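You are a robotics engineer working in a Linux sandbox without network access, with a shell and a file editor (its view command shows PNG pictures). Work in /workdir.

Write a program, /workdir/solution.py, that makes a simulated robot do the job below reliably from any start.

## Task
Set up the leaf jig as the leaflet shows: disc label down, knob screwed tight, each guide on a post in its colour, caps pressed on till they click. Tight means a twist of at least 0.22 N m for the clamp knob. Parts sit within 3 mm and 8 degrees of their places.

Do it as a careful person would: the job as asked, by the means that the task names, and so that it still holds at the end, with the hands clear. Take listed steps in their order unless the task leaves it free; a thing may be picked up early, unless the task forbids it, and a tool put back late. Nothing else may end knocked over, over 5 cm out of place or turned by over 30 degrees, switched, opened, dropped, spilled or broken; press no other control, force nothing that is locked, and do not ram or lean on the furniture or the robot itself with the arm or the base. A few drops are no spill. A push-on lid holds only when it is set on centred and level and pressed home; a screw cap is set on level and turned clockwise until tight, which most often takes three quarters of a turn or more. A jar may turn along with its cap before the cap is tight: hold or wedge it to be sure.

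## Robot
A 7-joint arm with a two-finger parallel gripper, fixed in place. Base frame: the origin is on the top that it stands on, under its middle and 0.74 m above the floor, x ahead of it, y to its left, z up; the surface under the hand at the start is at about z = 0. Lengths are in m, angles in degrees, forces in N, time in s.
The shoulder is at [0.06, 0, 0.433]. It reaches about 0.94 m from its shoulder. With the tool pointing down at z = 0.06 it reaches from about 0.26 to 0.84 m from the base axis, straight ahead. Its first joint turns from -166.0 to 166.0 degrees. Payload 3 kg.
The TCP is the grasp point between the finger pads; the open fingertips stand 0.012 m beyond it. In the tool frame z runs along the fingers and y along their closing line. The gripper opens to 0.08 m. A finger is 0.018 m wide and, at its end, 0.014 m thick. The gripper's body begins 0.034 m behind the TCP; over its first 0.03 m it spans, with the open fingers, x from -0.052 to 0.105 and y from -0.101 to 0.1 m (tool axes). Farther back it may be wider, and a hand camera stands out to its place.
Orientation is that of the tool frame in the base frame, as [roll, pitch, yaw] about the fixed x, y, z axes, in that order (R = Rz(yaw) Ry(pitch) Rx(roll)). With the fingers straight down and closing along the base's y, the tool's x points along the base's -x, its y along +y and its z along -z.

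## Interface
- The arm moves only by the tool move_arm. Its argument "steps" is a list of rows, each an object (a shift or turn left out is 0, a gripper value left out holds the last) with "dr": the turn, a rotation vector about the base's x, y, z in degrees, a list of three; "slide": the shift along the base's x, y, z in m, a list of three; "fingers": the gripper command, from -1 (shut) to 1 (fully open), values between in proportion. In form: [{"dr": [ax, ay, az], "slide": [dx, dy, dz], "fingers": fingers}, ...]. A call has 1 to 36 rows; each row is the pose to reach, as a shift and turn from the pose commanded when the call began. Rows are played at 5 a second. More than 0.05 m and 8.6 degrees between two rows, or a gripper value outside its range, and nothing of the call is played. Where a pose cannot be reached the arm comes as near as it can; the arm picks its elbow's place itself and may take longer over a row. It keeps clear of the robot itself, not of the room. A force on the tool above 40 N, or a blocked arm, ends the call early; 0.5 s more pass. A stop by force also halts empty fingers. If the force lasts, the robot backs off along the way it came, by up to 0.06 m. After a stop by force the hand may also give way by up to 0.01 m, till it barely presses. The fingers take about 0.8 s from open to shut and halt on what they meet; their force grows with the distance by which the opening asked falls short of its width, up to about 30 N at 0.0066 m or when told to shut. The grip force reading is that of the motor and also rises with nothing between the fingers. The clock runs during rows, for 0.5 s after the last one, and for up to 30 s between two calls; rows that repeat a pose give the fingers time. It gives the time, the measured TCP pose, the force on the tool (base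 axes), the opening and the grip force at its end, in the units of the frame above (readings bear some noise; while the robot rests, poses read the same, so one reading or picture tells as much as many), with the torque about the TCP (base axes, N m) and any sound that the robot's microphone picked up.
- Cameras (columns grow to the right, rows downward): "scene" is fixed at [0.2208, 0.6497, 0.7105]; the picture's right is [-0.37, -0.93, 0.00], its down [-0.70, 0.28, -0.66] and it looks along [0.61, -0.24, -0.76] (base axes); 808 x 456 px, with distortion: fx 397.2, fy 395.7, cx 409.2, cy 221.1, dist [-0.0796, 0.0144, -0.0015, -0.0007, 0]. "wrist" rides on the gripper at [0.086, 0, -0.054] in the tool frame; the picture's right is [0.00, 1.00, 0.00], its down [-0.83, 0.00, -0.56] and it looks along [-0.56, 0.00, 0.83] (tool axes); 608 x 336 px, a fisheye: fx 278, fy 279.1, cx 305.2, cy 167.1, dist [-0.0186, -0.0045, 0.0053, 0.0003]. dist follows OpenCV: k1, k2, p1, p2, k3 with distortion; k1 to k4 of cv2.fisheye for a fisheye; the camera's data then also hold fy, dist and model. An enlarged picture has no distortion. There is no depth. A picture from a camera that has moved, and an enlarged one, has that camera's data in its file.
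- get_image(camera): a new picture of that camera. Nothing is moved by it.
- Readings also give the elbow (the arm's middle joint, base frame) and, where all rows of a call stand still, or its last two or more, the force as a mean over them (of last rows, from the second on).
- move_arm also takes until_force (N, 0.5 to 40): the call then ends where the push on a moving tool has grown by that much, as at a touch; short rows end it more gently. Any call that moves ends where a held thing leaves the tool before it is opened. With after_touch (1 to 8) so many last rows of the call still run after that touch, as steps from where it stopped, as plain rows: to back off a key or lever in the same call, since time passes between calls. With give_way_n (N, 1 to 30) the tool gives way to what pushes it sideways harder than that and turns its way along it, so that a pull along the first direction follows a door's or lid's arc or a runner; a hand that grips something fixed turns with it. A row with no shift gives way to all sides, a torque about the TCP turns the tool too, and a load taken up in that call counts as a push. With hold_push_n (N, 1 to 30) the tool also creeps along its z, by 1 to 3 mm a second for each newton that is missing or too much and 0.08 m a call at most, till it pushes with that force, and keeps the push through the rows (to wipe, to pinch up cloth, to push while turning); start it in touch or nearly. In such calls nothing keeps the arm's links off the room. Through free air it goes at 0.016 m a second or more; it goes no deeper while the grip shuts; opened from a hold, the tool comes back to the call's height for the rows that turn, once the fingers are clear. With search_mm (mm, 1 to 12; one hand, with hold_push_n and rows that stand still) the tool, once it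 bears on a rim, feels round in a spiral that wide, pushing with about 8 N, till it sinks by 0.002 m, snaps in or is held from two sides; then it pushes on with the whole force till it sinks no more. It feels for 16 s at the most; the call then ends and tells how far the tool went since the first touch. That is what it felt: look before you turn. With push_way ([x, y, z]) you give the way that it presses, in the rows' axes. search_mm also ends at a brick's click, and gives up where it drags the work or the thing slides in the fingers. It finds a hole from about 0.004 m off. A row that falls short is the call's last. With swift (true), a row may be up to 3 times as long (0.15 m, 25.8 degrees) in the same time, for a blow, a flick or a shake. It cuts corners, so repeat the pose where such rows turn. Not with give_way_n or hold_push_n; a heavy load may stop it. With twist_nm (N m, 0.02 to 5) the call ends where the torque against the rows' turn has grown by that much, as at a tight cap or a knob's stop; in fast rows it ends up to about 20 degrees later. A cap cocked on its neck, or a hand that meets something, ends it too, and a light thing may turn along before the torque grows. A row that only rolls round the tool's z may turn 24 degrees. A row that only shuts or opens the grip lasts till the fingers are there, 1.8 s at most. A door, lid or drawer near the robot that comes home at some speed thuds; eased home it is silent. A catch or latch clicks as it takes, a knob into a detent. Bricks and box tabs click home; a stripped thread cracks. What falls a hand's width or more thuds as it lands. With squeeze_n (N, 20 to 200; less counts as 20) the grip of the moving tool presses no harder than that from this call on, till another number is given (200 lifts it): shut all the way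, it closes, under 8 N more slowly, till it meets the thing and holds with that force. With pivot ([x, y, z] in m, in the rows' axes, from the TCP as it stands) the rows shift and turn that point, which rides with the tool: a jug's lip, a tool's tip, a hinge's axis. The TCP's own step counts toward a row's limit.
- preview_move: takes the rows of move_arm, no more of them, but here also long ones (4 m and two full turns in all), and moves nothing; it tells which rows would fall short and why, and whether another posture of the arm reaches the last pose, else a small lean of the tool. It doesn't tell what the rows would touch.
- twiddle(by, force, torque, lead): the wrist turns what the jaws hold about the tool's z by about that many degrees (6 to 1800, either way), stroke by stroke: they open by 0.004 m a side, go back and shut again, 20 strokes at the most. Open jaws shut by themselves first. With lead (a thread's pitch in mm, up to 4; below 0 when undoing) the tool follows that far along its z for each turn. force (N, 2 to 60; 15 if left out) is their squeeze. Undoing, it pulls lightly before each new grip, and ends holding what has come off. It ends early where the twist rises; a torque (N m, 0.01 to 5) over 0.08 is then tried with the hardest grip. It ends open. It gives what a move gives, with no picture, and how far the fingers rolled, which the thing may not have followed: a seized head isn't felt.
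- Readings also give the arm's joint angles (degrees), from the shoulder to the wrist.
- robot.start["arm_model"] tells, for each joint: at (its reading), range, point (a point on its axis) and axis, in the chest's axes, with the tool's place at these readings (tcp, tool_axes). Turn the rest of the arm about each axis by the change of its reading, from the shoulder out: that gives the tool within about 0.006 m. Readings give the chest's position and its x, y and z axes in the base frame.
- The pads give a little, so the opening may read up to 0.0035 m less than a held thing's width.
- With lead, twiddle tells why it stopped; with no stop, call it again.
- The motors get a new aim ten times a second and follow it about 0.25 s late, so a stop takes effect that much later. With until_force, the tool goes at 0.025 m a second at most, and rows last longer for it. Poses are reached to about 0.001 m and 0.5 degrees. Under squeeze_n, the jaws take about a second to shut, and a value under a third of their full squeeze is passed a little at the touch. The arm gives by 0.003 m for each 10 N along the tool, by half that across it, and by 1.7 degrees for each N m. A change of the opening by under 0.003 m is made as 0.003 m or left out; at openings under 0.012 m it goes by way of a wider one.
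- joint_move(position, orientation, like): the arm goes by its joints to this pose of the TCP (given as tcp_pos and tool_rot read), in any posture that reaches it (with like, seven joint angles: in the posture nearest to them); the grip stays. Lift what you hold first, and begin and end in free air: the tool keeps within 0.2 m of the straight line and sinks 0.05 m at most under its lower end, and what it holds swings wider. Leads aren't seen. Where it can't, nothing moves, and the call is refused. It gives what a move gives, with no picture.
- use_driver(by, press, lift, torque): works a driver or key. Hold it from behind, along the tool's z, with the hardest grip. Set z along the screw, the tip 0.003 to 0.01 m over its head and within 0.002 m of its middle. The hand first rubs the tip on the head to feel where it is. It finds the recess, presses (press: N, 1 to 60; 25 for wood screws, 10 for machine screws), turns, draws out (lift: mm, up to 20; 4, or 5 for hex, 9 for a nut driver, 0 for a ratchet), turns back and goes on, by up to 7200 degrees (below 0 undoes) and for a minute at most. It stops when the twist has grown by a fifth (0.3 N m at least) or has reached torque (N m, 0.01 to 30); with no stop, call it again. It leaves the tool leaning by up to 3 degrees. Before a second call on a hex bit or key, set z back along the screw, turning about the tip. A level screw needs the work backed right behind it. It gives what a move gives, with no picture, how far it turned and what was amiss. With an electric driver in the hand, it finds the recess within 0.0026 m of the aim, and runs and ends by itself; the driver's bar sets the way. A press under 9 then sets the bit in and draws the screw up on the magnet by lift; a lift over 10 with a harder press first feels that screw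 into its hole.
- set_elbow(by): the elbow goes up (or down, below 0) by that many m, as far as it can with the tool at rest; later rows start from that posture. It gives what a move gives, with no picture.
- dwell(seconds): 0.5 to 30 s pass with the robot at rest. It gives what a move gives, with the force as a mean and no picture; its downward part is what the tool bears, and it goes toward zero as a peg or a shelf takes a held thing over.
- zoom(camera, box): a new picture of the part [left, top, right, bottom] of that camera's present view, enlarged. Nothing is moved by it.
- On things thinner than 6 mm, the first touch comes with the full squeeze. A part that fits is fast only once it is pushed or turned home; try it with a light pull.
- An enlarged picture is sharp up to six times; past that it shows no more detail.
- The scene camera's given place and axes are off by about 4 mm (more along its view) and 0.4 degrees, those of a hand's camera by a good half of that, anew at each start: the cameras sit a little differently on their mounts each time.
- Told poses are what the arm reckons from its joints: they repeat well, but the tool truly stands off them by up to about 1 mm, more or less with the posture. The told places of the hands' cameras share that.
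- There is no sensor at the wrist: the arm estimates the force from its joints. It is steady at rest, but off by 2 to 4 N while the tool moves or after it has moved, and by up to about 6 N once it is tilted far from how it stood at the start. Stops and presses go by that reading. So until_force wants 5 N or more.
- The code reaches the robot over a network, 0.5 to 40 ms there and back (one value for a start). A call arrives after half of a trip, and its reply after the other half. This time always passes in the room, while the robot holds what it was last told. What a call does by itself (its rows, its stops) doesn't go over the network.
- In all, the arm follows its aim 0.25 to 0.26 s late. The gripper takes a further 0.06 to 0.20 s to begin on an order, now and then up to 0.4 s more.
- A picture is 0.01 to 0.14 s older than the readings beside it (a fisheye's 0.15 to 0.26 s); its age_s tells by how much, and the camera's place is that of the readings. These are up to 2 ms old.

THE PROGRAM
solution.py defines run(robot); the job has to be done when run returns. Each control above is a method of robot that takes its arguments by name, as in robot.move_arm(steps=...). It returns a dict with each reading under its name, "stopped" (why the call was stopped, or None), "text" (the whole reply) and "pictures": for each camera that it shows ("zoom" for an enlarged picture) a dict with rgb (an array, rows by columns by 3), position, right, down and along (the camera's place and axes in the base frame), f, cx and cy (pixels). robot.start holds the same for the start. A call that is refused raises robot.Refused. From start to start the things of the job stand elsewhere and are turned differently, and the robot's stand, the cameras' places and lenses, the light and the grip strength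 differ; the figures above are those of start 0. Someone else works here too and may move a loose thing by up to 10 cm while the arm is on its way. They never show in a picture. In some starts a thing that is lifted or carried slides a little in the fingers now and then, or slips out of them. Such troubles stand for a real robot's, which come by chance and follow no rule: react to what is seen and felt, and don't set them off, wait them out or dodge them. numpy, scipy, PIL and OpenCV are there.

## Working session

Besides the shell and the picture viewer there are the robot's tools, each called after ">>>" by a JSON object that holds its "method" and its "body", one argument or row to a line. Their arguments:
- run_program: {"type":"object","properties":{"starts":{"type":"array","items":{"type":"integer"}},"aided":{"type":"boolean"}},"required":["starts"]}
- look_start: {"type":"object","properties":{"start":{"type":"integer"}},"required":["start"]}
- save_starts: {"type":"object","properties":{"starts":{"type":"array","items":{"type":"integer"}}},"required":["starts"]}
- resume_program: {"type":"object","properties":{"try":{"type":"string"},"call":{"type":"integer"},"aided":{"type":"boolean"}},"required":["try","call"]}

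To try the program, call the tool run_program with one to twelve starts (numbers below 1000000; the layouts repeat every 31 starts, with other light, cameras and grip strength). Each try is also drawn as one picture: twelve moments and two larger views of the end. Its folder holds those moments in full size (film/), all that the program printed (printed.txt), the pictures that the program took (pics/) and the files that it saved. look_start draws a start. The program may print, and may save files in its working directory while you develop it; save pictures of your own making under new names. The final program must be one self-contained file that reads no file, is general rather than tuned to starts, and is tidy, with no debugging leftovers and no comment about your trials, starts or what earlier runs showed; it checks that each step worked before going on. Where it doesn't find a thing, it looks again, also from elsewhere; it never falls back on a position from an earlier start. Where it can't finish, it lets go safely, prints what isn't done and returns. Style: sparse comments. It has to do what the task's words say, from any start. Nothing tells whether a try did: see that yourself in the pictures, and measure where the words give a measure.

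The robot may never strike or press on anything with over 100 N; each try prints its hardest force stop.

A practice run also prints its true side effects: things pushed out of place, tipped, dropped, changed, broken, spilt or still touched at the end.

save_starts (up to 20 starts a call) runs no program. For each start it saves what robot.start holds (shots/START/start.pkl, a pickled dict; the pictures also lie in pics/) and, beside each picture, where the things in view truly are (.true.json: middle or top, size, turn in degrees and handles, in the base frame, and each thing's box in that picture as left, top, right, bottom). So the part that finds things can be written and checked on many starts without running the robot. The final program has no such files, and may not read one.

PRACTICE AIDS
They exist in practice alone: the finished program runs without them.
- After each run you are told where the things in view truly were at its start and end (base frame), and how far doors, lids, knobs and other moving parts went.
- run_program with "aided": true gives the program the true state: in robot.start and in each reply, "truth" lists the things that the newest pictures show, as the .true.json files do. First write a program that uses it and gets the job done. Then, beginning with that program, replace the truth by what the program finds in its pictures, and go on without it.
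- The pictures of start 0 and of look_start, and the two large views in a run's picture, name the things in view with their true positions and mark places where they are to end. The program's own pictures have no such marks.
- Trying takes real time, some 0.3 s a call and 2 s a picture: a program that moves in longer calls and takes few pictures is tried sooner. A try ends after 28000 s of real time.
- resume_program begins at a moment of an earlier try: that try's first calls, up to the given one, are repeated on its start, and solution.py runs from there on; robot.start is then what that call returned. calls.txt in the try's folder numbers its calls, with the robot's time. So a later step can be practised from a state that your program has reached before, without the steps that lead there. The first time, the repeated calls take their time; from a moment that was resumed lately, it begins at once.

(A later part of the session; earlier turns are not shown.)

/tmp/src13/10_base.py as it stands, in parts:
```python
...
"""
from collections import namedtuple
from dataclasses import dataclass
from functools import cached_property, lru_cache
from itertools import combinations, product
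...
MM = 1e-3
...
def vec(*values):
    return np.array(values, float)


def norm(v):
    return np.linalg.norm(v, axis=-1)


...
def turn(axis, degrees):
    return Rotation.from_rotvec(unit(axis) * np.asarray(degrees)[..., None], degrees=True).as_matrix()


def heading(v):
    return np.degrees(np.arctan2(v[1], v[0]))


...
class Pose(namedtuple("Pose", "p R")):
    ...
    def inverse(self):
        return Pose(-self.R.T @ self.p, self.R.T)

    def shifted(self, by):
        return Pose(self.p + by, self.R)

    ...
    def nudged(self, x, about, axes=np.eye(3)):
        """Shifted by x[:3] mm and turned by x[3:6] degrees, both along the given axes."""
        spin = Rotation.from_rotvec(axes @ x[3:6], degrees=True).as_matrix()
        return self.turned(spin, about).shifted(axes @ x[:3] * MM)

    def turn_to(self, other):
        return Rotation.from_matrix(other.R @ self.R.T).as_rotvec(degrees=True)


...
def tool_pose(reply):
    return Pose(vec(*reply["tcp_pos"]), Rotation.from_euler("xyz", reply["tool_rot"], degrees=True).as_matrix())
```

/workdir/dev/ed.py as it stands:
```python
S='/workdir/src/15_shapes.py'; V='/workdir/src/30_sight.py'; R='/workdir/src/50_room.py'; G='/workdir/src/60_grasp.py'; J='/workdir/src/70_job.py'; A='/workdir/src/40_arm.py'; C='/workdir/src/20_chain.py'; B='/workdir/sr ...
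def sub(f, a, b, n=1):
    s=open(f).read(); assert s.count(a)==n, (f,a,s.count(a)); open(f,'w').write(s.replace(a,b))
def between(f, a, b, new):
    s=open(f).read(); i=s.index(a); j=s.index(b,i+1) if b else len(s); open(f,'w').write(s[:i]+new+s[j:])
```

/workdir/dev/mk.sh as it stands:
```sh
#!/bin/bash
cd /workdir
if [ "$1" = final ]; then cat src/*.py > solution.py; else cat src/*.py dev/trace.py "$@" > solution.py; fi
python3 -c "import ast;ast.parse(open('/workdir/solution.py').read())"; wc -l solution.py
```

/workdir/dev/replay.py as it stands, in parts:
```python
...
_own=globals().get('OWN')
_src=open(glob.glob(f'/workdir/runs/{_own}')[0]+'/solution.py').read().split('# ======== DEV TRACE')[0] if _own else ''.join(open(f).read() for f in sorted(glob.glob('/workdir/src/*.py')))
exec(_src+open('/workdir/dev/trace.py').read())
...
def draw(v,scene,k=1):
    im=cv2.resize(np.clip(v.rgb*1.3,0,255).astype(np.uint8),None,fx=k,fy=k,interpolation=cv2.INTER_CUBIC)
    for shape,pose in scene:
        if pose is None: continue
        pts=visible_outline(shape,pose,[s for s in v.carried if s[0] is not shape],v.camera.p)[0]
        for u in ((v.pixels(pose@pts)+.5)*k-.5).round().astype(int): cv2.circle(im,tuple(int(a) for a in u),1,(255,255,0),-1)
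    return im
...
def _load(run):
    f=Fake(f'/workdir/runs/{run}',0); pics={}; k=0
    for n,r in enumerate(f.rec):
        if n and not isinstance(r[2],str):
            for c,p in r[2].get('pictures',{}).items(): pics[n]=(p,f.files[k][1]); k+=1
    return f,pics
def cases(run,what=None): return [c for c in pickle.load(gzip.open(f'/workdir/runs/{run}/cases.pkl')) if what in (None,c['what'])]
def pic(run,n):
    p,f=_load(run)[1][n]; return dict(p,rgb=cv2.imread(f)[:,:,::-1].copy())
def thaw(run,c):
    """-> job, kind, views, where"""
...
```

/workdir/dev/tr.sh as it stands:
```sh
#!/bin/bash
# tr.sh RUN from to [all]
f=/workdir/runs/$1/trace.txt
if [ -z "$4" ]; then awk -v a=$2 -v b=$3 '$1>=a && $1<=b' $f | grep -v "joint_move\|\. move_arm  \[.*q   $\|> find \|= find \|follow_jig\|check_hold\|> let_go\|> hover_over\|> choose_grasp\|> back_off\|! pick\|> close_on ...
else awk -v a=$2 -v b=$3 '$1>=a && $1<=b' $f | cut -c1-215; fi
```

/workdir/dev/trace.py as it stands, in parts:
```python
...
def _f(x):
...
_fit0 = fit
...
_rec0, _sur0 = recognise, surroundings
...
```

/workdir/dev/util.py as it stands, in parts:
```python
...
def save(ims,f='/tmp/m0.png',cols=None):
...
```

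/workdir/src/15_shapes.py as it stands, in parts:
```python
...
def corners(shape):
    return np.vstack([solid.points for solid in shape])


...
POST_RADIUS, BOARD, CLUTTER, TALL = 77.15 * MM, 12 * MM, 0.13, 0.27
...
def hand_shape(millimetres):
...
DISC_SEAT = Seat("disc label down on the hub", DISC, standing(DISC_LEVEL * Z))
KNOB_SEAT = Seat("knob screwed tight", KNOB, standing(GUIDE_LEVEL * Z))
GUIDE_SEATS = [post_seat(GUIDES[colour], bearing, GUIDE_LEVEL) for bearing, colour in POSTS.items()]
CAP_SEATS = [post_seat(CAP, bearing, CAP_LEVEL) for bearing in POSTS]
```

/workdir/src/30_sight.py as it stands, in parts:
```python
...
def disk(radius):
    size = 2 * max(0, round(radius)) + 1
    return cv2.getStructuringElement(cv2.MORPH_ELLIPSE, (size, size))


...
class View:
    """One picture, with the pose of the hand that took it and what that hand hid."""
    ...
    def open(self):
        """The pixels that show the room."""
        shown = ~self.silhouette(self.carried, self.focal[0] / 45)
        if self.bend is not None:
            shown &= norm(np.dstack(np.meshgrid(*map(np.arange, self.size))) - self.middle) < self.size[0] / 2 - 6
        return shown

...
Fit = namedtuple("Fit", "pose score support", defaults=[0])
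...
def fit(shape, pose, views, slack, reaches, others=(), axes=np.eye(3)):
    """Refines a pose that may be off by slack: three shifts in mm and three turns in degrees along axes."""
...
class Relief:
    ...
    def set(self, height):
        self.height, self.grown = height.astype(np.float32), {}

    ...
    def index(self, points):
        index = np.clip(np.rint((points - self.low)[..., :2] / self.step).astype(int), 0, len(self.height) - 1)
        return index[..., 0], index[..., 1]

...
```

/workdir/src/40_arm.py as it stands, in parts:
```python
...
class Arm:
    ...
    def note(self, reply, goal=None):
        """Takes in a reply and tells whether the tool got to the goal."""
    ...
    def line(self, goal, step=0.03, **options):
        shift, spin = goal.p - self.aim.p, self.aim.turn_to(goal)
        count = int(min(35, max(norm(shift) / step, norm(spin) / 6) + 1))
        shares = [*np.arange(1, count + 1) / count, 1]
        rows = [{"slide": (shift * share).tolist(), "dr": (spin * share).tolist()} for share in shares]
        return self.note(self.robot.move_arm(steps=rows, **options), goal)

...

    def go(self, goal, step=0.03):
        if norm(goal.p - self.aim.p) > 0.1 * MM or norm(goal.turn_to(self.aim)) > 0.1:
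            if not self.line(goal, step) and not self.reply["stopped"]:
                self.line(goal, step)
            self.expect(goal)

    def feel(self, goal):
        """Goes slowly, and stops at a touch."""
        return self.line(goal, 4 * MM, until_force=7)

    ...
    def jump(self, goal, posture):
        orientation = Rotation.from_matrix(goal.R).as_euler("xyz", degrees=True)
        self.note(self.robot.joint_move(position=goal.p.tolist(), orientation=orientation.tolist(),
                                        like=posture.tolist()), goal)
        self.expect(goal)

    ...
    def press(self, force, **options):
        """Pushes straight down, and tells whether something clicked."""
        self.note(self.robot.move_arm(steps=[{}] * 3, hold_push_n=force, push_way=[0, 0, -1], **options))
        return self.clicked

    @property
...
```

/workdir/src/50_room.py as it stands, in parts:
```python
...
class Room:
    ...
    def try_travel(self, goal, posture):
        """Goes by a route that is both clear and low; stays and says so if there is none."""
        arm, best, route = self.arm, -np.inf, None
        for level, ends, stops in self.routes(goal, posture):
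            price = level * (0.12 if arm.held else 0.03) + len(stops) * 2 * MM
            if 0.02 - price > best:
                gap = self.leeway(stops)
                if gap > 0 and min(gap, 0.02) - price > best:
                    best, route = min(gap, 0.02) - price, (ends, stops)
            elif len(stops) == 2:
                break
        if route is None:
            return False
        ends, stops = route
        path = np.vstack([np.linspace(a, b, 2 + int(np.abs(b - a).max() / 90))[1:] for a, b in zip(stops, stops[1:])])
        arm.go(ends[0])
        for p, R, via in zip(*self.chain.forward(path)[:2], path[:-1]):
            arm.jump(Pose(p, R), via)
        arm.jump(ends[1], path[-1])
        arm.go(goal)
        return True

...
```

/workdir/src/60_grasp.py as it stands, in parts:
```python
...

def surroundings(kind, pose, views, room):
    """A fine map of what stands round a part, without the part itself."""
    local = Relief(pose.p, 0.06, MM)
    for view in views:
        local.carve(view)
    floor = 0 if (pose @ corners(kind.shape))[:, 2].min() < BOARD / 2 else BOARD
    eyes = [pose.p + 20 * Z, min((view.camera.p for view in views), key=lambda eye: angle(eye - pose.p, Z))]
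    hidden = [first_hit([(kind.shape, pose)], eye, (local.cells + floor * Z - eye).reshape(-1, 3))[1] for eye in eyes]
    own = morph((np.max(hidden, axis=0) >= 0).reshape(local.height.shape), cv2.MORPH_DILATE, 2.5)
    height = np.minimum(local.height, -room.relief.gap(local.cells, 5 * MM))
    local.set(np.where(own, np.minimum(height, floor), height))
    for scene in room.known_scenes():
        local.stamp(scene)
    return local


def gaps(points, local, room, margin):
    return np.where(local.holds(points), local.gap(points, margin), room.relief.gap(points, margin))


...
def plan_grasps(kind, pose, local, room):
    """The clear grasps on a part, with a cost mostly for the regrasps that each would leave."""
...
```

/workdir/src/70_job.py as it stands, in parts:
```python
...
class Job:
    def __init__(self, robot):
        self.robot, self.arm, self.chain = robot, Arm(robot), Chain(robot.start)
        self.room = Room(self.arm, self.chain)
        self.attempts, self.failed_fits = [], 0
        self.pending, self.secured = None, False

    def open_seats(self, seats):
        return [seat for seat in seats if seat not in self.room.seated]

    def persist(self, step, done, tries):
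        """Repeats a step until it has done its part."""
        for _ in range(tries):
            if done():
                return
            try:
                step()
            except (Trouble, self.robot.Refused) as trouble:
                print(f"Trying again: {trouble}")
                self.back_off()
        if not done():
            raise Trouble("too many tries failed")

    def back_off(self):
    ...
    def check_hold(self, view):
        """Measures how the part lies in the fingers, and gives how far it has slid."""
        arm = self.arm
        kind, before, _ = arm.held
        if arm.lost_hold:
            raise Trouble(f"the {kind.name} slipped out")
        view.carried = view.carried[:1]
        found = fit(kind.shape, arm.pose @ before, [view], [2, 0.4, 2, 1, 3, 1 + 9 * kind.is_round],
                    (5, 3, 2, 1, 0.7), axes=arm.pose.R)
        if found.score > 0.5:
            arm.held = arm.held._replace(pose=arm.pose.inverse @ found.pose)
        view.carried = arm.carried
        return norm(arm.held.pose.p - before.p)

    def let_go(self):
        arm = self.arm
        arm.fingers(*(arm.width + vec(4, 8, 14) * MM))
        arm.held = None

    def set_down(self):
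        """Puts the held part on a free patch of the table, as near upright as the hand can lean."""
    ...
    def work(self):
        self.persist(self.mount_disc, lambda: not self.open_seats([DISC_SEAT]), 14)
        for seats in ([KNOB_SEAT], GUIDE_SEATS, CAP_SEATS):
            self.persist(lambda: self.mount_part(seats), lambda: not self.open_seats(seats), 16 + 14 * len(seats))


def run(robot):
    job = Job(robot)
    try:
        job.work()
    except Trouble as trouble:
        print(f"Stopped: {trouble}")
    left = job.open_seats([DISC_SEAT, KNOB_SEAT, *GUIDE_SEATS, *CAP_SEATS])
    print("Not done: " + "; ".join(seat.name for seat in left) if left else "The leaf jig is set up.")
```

View /tmp/m0.png

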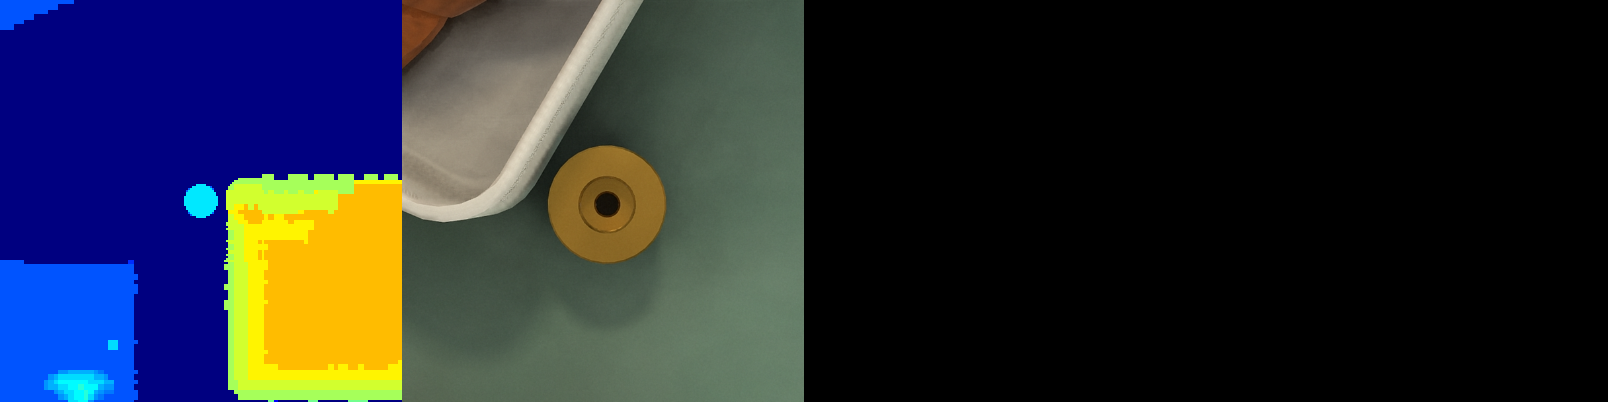

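```bash
cd /workdir/dev && n=$(grep "didn't go on" ../runs/019_start2/trace.txt | head -1 | awk '{print $1}'); ./tr.sh 019_start2 $((n-24)) $((n+22)) | cut -c1-200; cat > a.py <<'E'
exec(open('replay.py').read())
c=cases('019_start29','plan')[0]
print([{k:v for k,v in t.items() if k!='box'} for t in c['truth'] if 'basket' in t['name']])
run='019_start15'
c=[x for x in cases(run,'plan') if x['n']==289][0]
job,kind,views,pose=thaw(run,c); _S['job']=job
f,pics=_load(run); ims=[]
for n in (301,307):
    r=f.rec[n-1][2]; hand=tool_pose(r)
    v=View(pic(run,n),job.arm.eye,hand,[(hand_shape(22),hand)])
    before=Pose(vec(-3.9,0,14.3)*MM,turn(Y,3.4)@turn(Z,180)@turn(X,180))
    if heading(before.R[:,2])>90 or heading(before.R[:,2])<-90: before=Pose(before.p,turn(Y,-3.4)@turn(Z,180)@turn(X,180))
    print(_f(before))
    F=_fit0(kind.shape,hand@before,[v],[2,.4,2,1,3,1],(5,3,2,1,.7),axes=hand.R)
    t=[t for t in f.rec[n][2]['truth'] if t['name']=='red arc guide']; t=min(t,key=lambda t:norm(vec(*t['centre'])-hand.p))
    cen=F.pose@((corners(kind.shape).max(0)+corners(kind.shape).min(0))/2)
    print(_f(F),_f(hand.inverse@F.pose),(cen-t['centre'])/MM,t.get('tilt'),t.get('turn'))
    im=draw(v,[(kind.shape,F.pose)]); ims.append(cv2.resize(im,(800,800*im.shape[0]//im.shape[1])))
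save(ims)
E
python3 a.py
```

```text
 517   = examine [[V,V,V],[270.2 635.2  17. ]] 1.5s
 517   = recognise Fit(<[243.9 636.6  12.1] tilt 0.2@175 x@-3.8> s=0.97 sup=416) 1.9s
 517     truth blue arc guide [-0.2 -0.5 -0.4] 0
 517  > plan blue guide <[243.9 636.6  12.1] tilt 0.2@175 x@-3.8> [V,V,V]
 517   = plan_grasps [43] 0.3s
 517  = plan [Grasp(<[243.8 636.6  26.4] tilt 179.8@-5 x@-93.8> open 36 inhand <[ 0.   0.  14.3] tilt 180.0@90 x@-90.0> cost 0.00),[ 74.  52.  -0.  96.  -0.  32. -12.]] 0.5s
 522    fit Fit(<[244.2 636.6  12. ] tilt 0.4@145 x@-3.8> s=0.88 sup=116) moved [ 0.3  0.  -0.1] [-0.2 -0.1  0.1]
 525   . move_arm {'until_force': 7} [244.1 636.5  26.4] F [ 1.2  0.  -0.3] w 0.0353 0.0 q   
 529     fit Fit(<[244.4 636.6  56.9] tilt 0.5@132 x@-4.0> s=0.95 sup=99) moved [ 0.2  0.1 -0. ] [-0.3 -0.  -0.3]
 529    held <[-0.1 -0.2 14.3] tilt 179.7@173 x@-89.7>
 529 > lower [blue guide on blue post 1,blue guide on blue post 2]
 534      fit Fit(<[210.9 414.4  75.5] tilt 1.0@-138 x@45.4> s=0.38 sup=-37) moved [ 0.3 -0.6 -8.2] [ 0.8 -0.8  0.5]
 534     held <[-0.1 -0.2 14.3] tilt 179.7@173 x@-89.7>
 534      fit Fit(<[265.1 469.6  -0. ] tilt 0.0@100 x@135.0> s=0.97 sup=67) moved [-0.2  0.1  0. ] [-0.  0. -0.]
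 534  = hover_over [blue guide on blue post 1,<[210.5 414.9  51.6] tilt 179.7@143 x@-44.7>] 0.3s
 536  . move_arm {'until_force': 7} [210.4 415.5  68. ] F [ 1.4  0.  -0.6] w 0.021 36.6 q  stopped in row 4: the force on the tool changed by as much as was asked; the commanded pose now lies on the r
 537  . move_arm {'hold_push_n': 8, 'search_mm': 3} [211.  414.4  61. ] F [1.  0.  0.9] w 0.021 36.9 q  stopped in row 3: it sank and bears again, or is held from two sides; the commanded pose is now 
 537 ! lower Trouble("the blue guide didn't go on")
 539 > lower [blue guide on blue post 1,blue guide on blue post 2]
 543      fit Fit(<[210.4 415.1  74.6] tilt 1.5@143 x@44.7> s=0.99 sup=103) moved [-0.2  0.3 -8.9] [-0.8 -1.2 -0.2]
 543     held <[-0.4 -0.2 23.2] tilt 178.2@170 x@-89.5>
 543      fit Fit(<[265.1 469.7  -0. ] tilt 0.0@95 x@135.0> s=0.99 sup=75) moved [-0.  0.  0.] [-0.  0.  0.]
 546      fit Fit(<[210.9 415.3  84.2] tilt 0.1@-169 x@45.1> s=1.00 sup=105) moved [-0.   0.1 -0. ] [ 0.1  0.  -0.1]
 546     held <[-0.4 -0.3 23.3] tilt 178.2@168 x@-89.4>
 546      fit Fit(<[265.  469.5  -0. ] tilt 0.0@85 x@135.0> s=0.99 sup=72) moved [-0.  -0.2  0. ] [-0.  0.  0.]
 546  = hover_over [blue guide on blue post 1,<[211.2 414.   60.5] tilt 178.2@147 x@-44.4>] 0.4s
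 548  . move_arm {'until_force': 7} [210.7 414.2  61. ] F [ 0.5 -0.6  1.3] w 0.021 37.1 q  stopped in row 8: the force on the tool changed by as much as was asked; the commanded pose now lies on the r
 550 > finish
 550  > height_over blue guide on blue post 1
 557      fit Fit(<[265.1 469.5  -0. ] tilt 0.0@84 x@135.0> s=0.88 sup=203) moved [0. 0. 0.] [-0.  0. -0.]
 557     fit Fit(<[210.1 415.2  37. ] tilt 0.3@37 x@45.7> s=0.98 sup=245) moved [-0.4  0.2 -0.3] [-0.2  0.3  0.7]
 557     fit Fit(<[210.1 415.2  37.1] tilt 0.3@37 x@45.7> s=0.98 sup=244) moved [-0.4  0.2 -5.2] [-0.2  0.3  0.7]
 557     fit Fit(<[210.1 415.2  37.2] tilt 0.3@38 x@45.7> s=0.98 sup=244) moved [ -0.4   0.2 -10.1] [-0.2  0.3  0.7]
 557     fit Fit(<[212.6 414.5  44.3] tilt 2.4@-125 x@43.4> s=0.27 sup=-133) moved [ 2.1 -0.5 -7.9] [ 2.  -1.3 -1.6]
 557     fit Fit(<[211.4 417.2  49.9] tilt 2.3@-81 x@38.1> s=0.16 sup=-205) moved [ 0.9  2.3 -7.4] [ 2.2  0.5 -6.9]
 557  = height_over -0.0003 0.6s
 557 > pick blue guide
 557   = best_lead [237.3 208.1  17. ] 0.0s
 557   > examine blue guide [237.3 208.1  17. ]
[{'name': 'shirt basket', 'centre': [0.34, -0.04, 0.033], 'size': [0.205, 0.225, 0.065], 'yaw': -90.0, 'tilt': 0, 'foot_top_z': [0.0, 0.065]}]
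<[-3.9  0.  14.3] tilt 176.6@0 x@180.0>
Fit(<[246.2 719.2  48.4] tilt 12.1@43 x@-134.7> s=0.44 sup=-11) <[-4.  -0.1 15.6] tilt 175.4@5 x@179.8> [-0.8 -2.  -5.1] 25 None
<[-3.9  0.  14.3] tilt 176.6@0 x@180.0>
Fit(<[369.5 296.5  82.7] tilt 1.6@-56 x@135.7> s=0.45 sup=-9) <[-4.  -0.1 15.6] tilt 175.3@4 x@179.8> [-1.   0.5 -5.3] 14 None
```

View /tmp/m0.png

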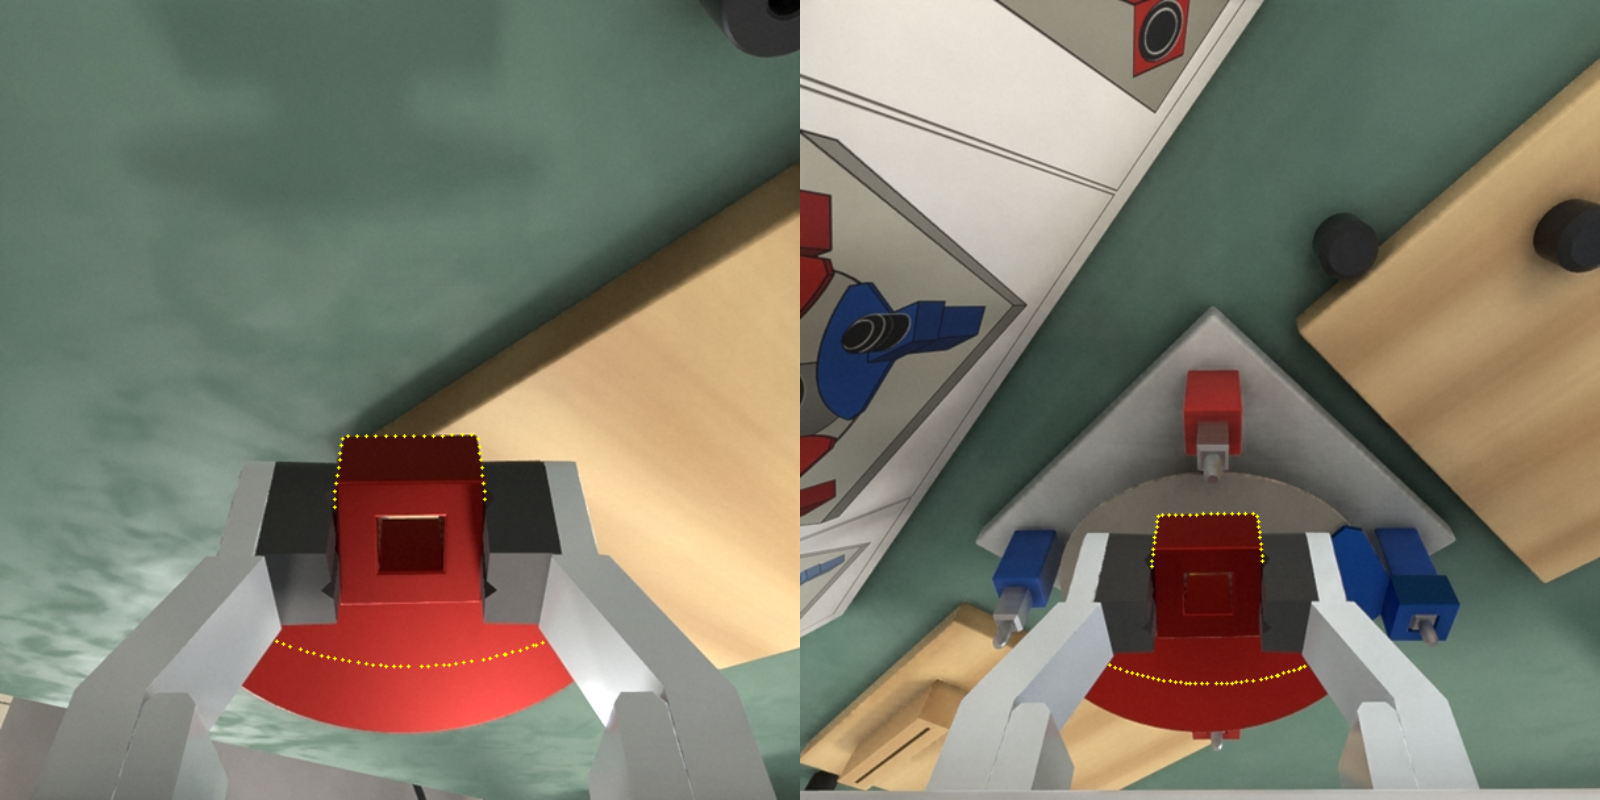

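```bash
cd /workdir/dev && cat > e.py <<'E'
exec(open('ed.py').read())
sub(J,'''        found = fit(kind.shape, arm.pose @ before, [view], [2, 0.4, 2, 1, 3, 1 + 9 * kind.is_round],
                    (5, 3, 2, 1, 0.7), axes=arm.pose.R)
        if found.score > 0.5:
''','''        found = Fit(None, 0.0)
        for slide, tilt in product((0, 8), (0, -12, 12, -25, 25)):
            guess = arm.pose @ before.nudged(vec(0, 0, slide, 0, tilt, 0), before @ kind.grips[0].middle)
            found = max(found, fit(kind.shape, guess, [view], [2, 0.4, 2, 1, 3, 1 + 9 * kind.is_round],
                                   (5, 3, 2, 1, 0.7), axes=arm.pose.R), key=lambda f: f.score)
            if found.score > 0.8:
                break
        if found.score > 0.5:
''')
sub(A,'''    def go(self, goal, step=0.03):
        if norm(goal.p - self.aim.p) > 0.1 * MM or norm(goal.turn_to(self.aim)) > 0.1:
            if not self.line(goal, step) and not self.reply["stopped"]:
                self.line(goal, step)
''','''    def go(self, goal, step=0.03, **options):
        if norm(goal.p - self.aim.p) > 0.1 * MM or norm(goal.turn_to(self.aim)) > 0.1:
            if not self.line(goal, step, **options) and not self.reply["stopped"]:
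                self.line(goal, step, **options)
''')
sub(A,'''        """Pushes straight down, and tells whether something clicked."""
        self.note(self.robot.move_arm(steps=[{}] * 3, hold_push_n=force, push_way=[0, 0, -1], **options))
        return self.clicked
''','''        """Pushes straight down, eases off again, and tells whether something clicked."""
        self.note(self.robot.move_arm(steps=[{}] * 3, hold_push_n=force, push_way=[0, 0, -1], **options))
        clicked, push = self.clicked, self.reply["ft_force"][2]
        if push > 10:
            self.note(self.robot.move_arm(steps=[{"slide": [0, 0, 0.25 * MM * push]}] * 2))
        return clicked
''')
sub(R,'''        arm.jump(ends[1], path[-1])
        arm.go(goal)
''','''        arm.jump(ends[1], path[-1])
        arm.go(goal, **({"until_force": 12} if goal.p[2] < CLUTTER else {}))
''')
sub(G,'''    local.set(np.where(own, np.minimum(height, floor), height))
''','''    height = np.where(own, np.minimum(height, floor), height)
    overhang = cv2.dilate(height * (height > 0.07), disk(7))
    local.set(np.maximum(height, overhang))
''')
E
python3 e.py; cat > t16.py <<'E'
exec(open('replay.py').read())
import re
old=_sur0
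src=open('/workdir/src/60_grasp.py').read(); i=src.index('def surroundings'); j=src.index('def gaps')
exec(src[i:j].replace('def surroundings','def sur_old').replace('np.maximum(height, overhang)','height'))
tot=0
for run in sorted(glob.glob('/workdir/runs/'+sys.argv[1])):
    rn=os.path.basename(run)
    for c in cases(rn,'plan'):
        job,kind,views,pose=thaw(rn,c); _S['job']=job; room=job.room
        a,b=sur_old(kind,pose,views,room),_sur0(kind,pose,views,room); tot+=1
        if (a.height==b.height).all(): continue
        ca,cb=[min([g.cost for g in plan_grasps(kind,pose,l,room)],default=np.inf) for l in (a,b)]
        if abs(ca-cb)>.05: print(rn,c['n'],kind.name,_f(pose),round(ca,2),round(cb,2),flush=True)
print(tot)
E
(timeout 570 python3 t16.py '019_*' > /tmp/o1 2>&1 & timeout 570 python3 t16.py '018_*' > /tmp/o2 2>&1; wait); cat /tmp/o1 /tmp/o2
```

```text
019_start26 289 blue guide <[214.8 106.1  12.8] tilt 0.1@149 x@1.0> 0.3 1.0
019_start29 134 knob <[425.9  85.1  34.1] tilt 179.2@82 x@-130.6> 14.85 inf
019_start29 159 knob <[425.8  85.   34. ] tilt 179.0@59 x@-131.3> 14.83 inf
019_start29 184 knob <[425.7  84.8  34. ] tilt 179.3@76 x@-131.2> 14.86 inf
019_start34 469 cap <[ 272.5 -116.3   14.3] tilt 179.7@-145 x@97.7> 12.67 13.37
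019_start49 200 red guide <[187.  265.2  11.9] tilt 0.7@-75 x@74.2> 0.0 0.3
019_start49 375 blue guide <[215.1 156.8  12.8] tilt 0.0@41 x@0.2> 0.0 0.3
141
018_start1 236 blue guide <[215.7 156.1  12.6] tilt 0.2@159 x@0.9> 0.3 1.0
018_start1 627 cap <[376.4 243.3   7.7] tilt 86.9@8 x@95.0> 11.49 12.92
018_start10 735 cap <[376.4 113.    0.9] tilt 0.2@-94 x@-12.9> 2.28 4.19
018_start12 196 knob <[330.6 -74.9  16.1] tilt 90.0@-136 x@133.8> 10.7 11.7
130
```

```bash
cd /workdir/dev && cat > e.py <<'E'
exec(open('ed.py').read())
sub(J,'''        self.pending, self.secured = None, False

    def open_seats''','''        self.pending, self.secured = None, False
        self.faults = (Trouble, robot.Refused, ValueError, IndexError)

    def open_seats''')
sub(J,'''            except (Trouble, self.robot.Refused) as trouble:
                print(f"Trying again: {trouble}")''','''            except self.faults as trouble:
                print(f"Trying again: {trouble}")''')
between(J,'''

def run(robot):''',None,'''
    def give_up(self):
        """Puts down what is held, on a free patch or else right below, and takes the hand clear."""
        arm = self.arm
        if arm.held:
            with suppress(*self.faults):
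                self.set_down()
        if arm.held:
            arm.feel(arm.aim.shifted(-arm.aim.p[2] * Z))
            self.let_go()
        self.back_off()


def run(robot):
    job = Job(robot)
    try:
        job.work()
    except job.faults as trouble:
        print(f"Stopped: {trouble}")
        with suppress(*job.faults):
            job.give_up()
    left = job.open_seats([DISC_SEAT, KNOB_SEAT, *GUIDE_SEATS, *CAP_SEATS])
    print("Not done: " + "; ".join(seat.name for seat in left) if left else "The leaf jig is set up.")
''')
sub(B,'''from collections import namedtuple
''','''from collections import namedtuple
from contextlib import suppress
''')
E
python3 e.py; ./mk.sh
```

```text
1906 solution.py
```

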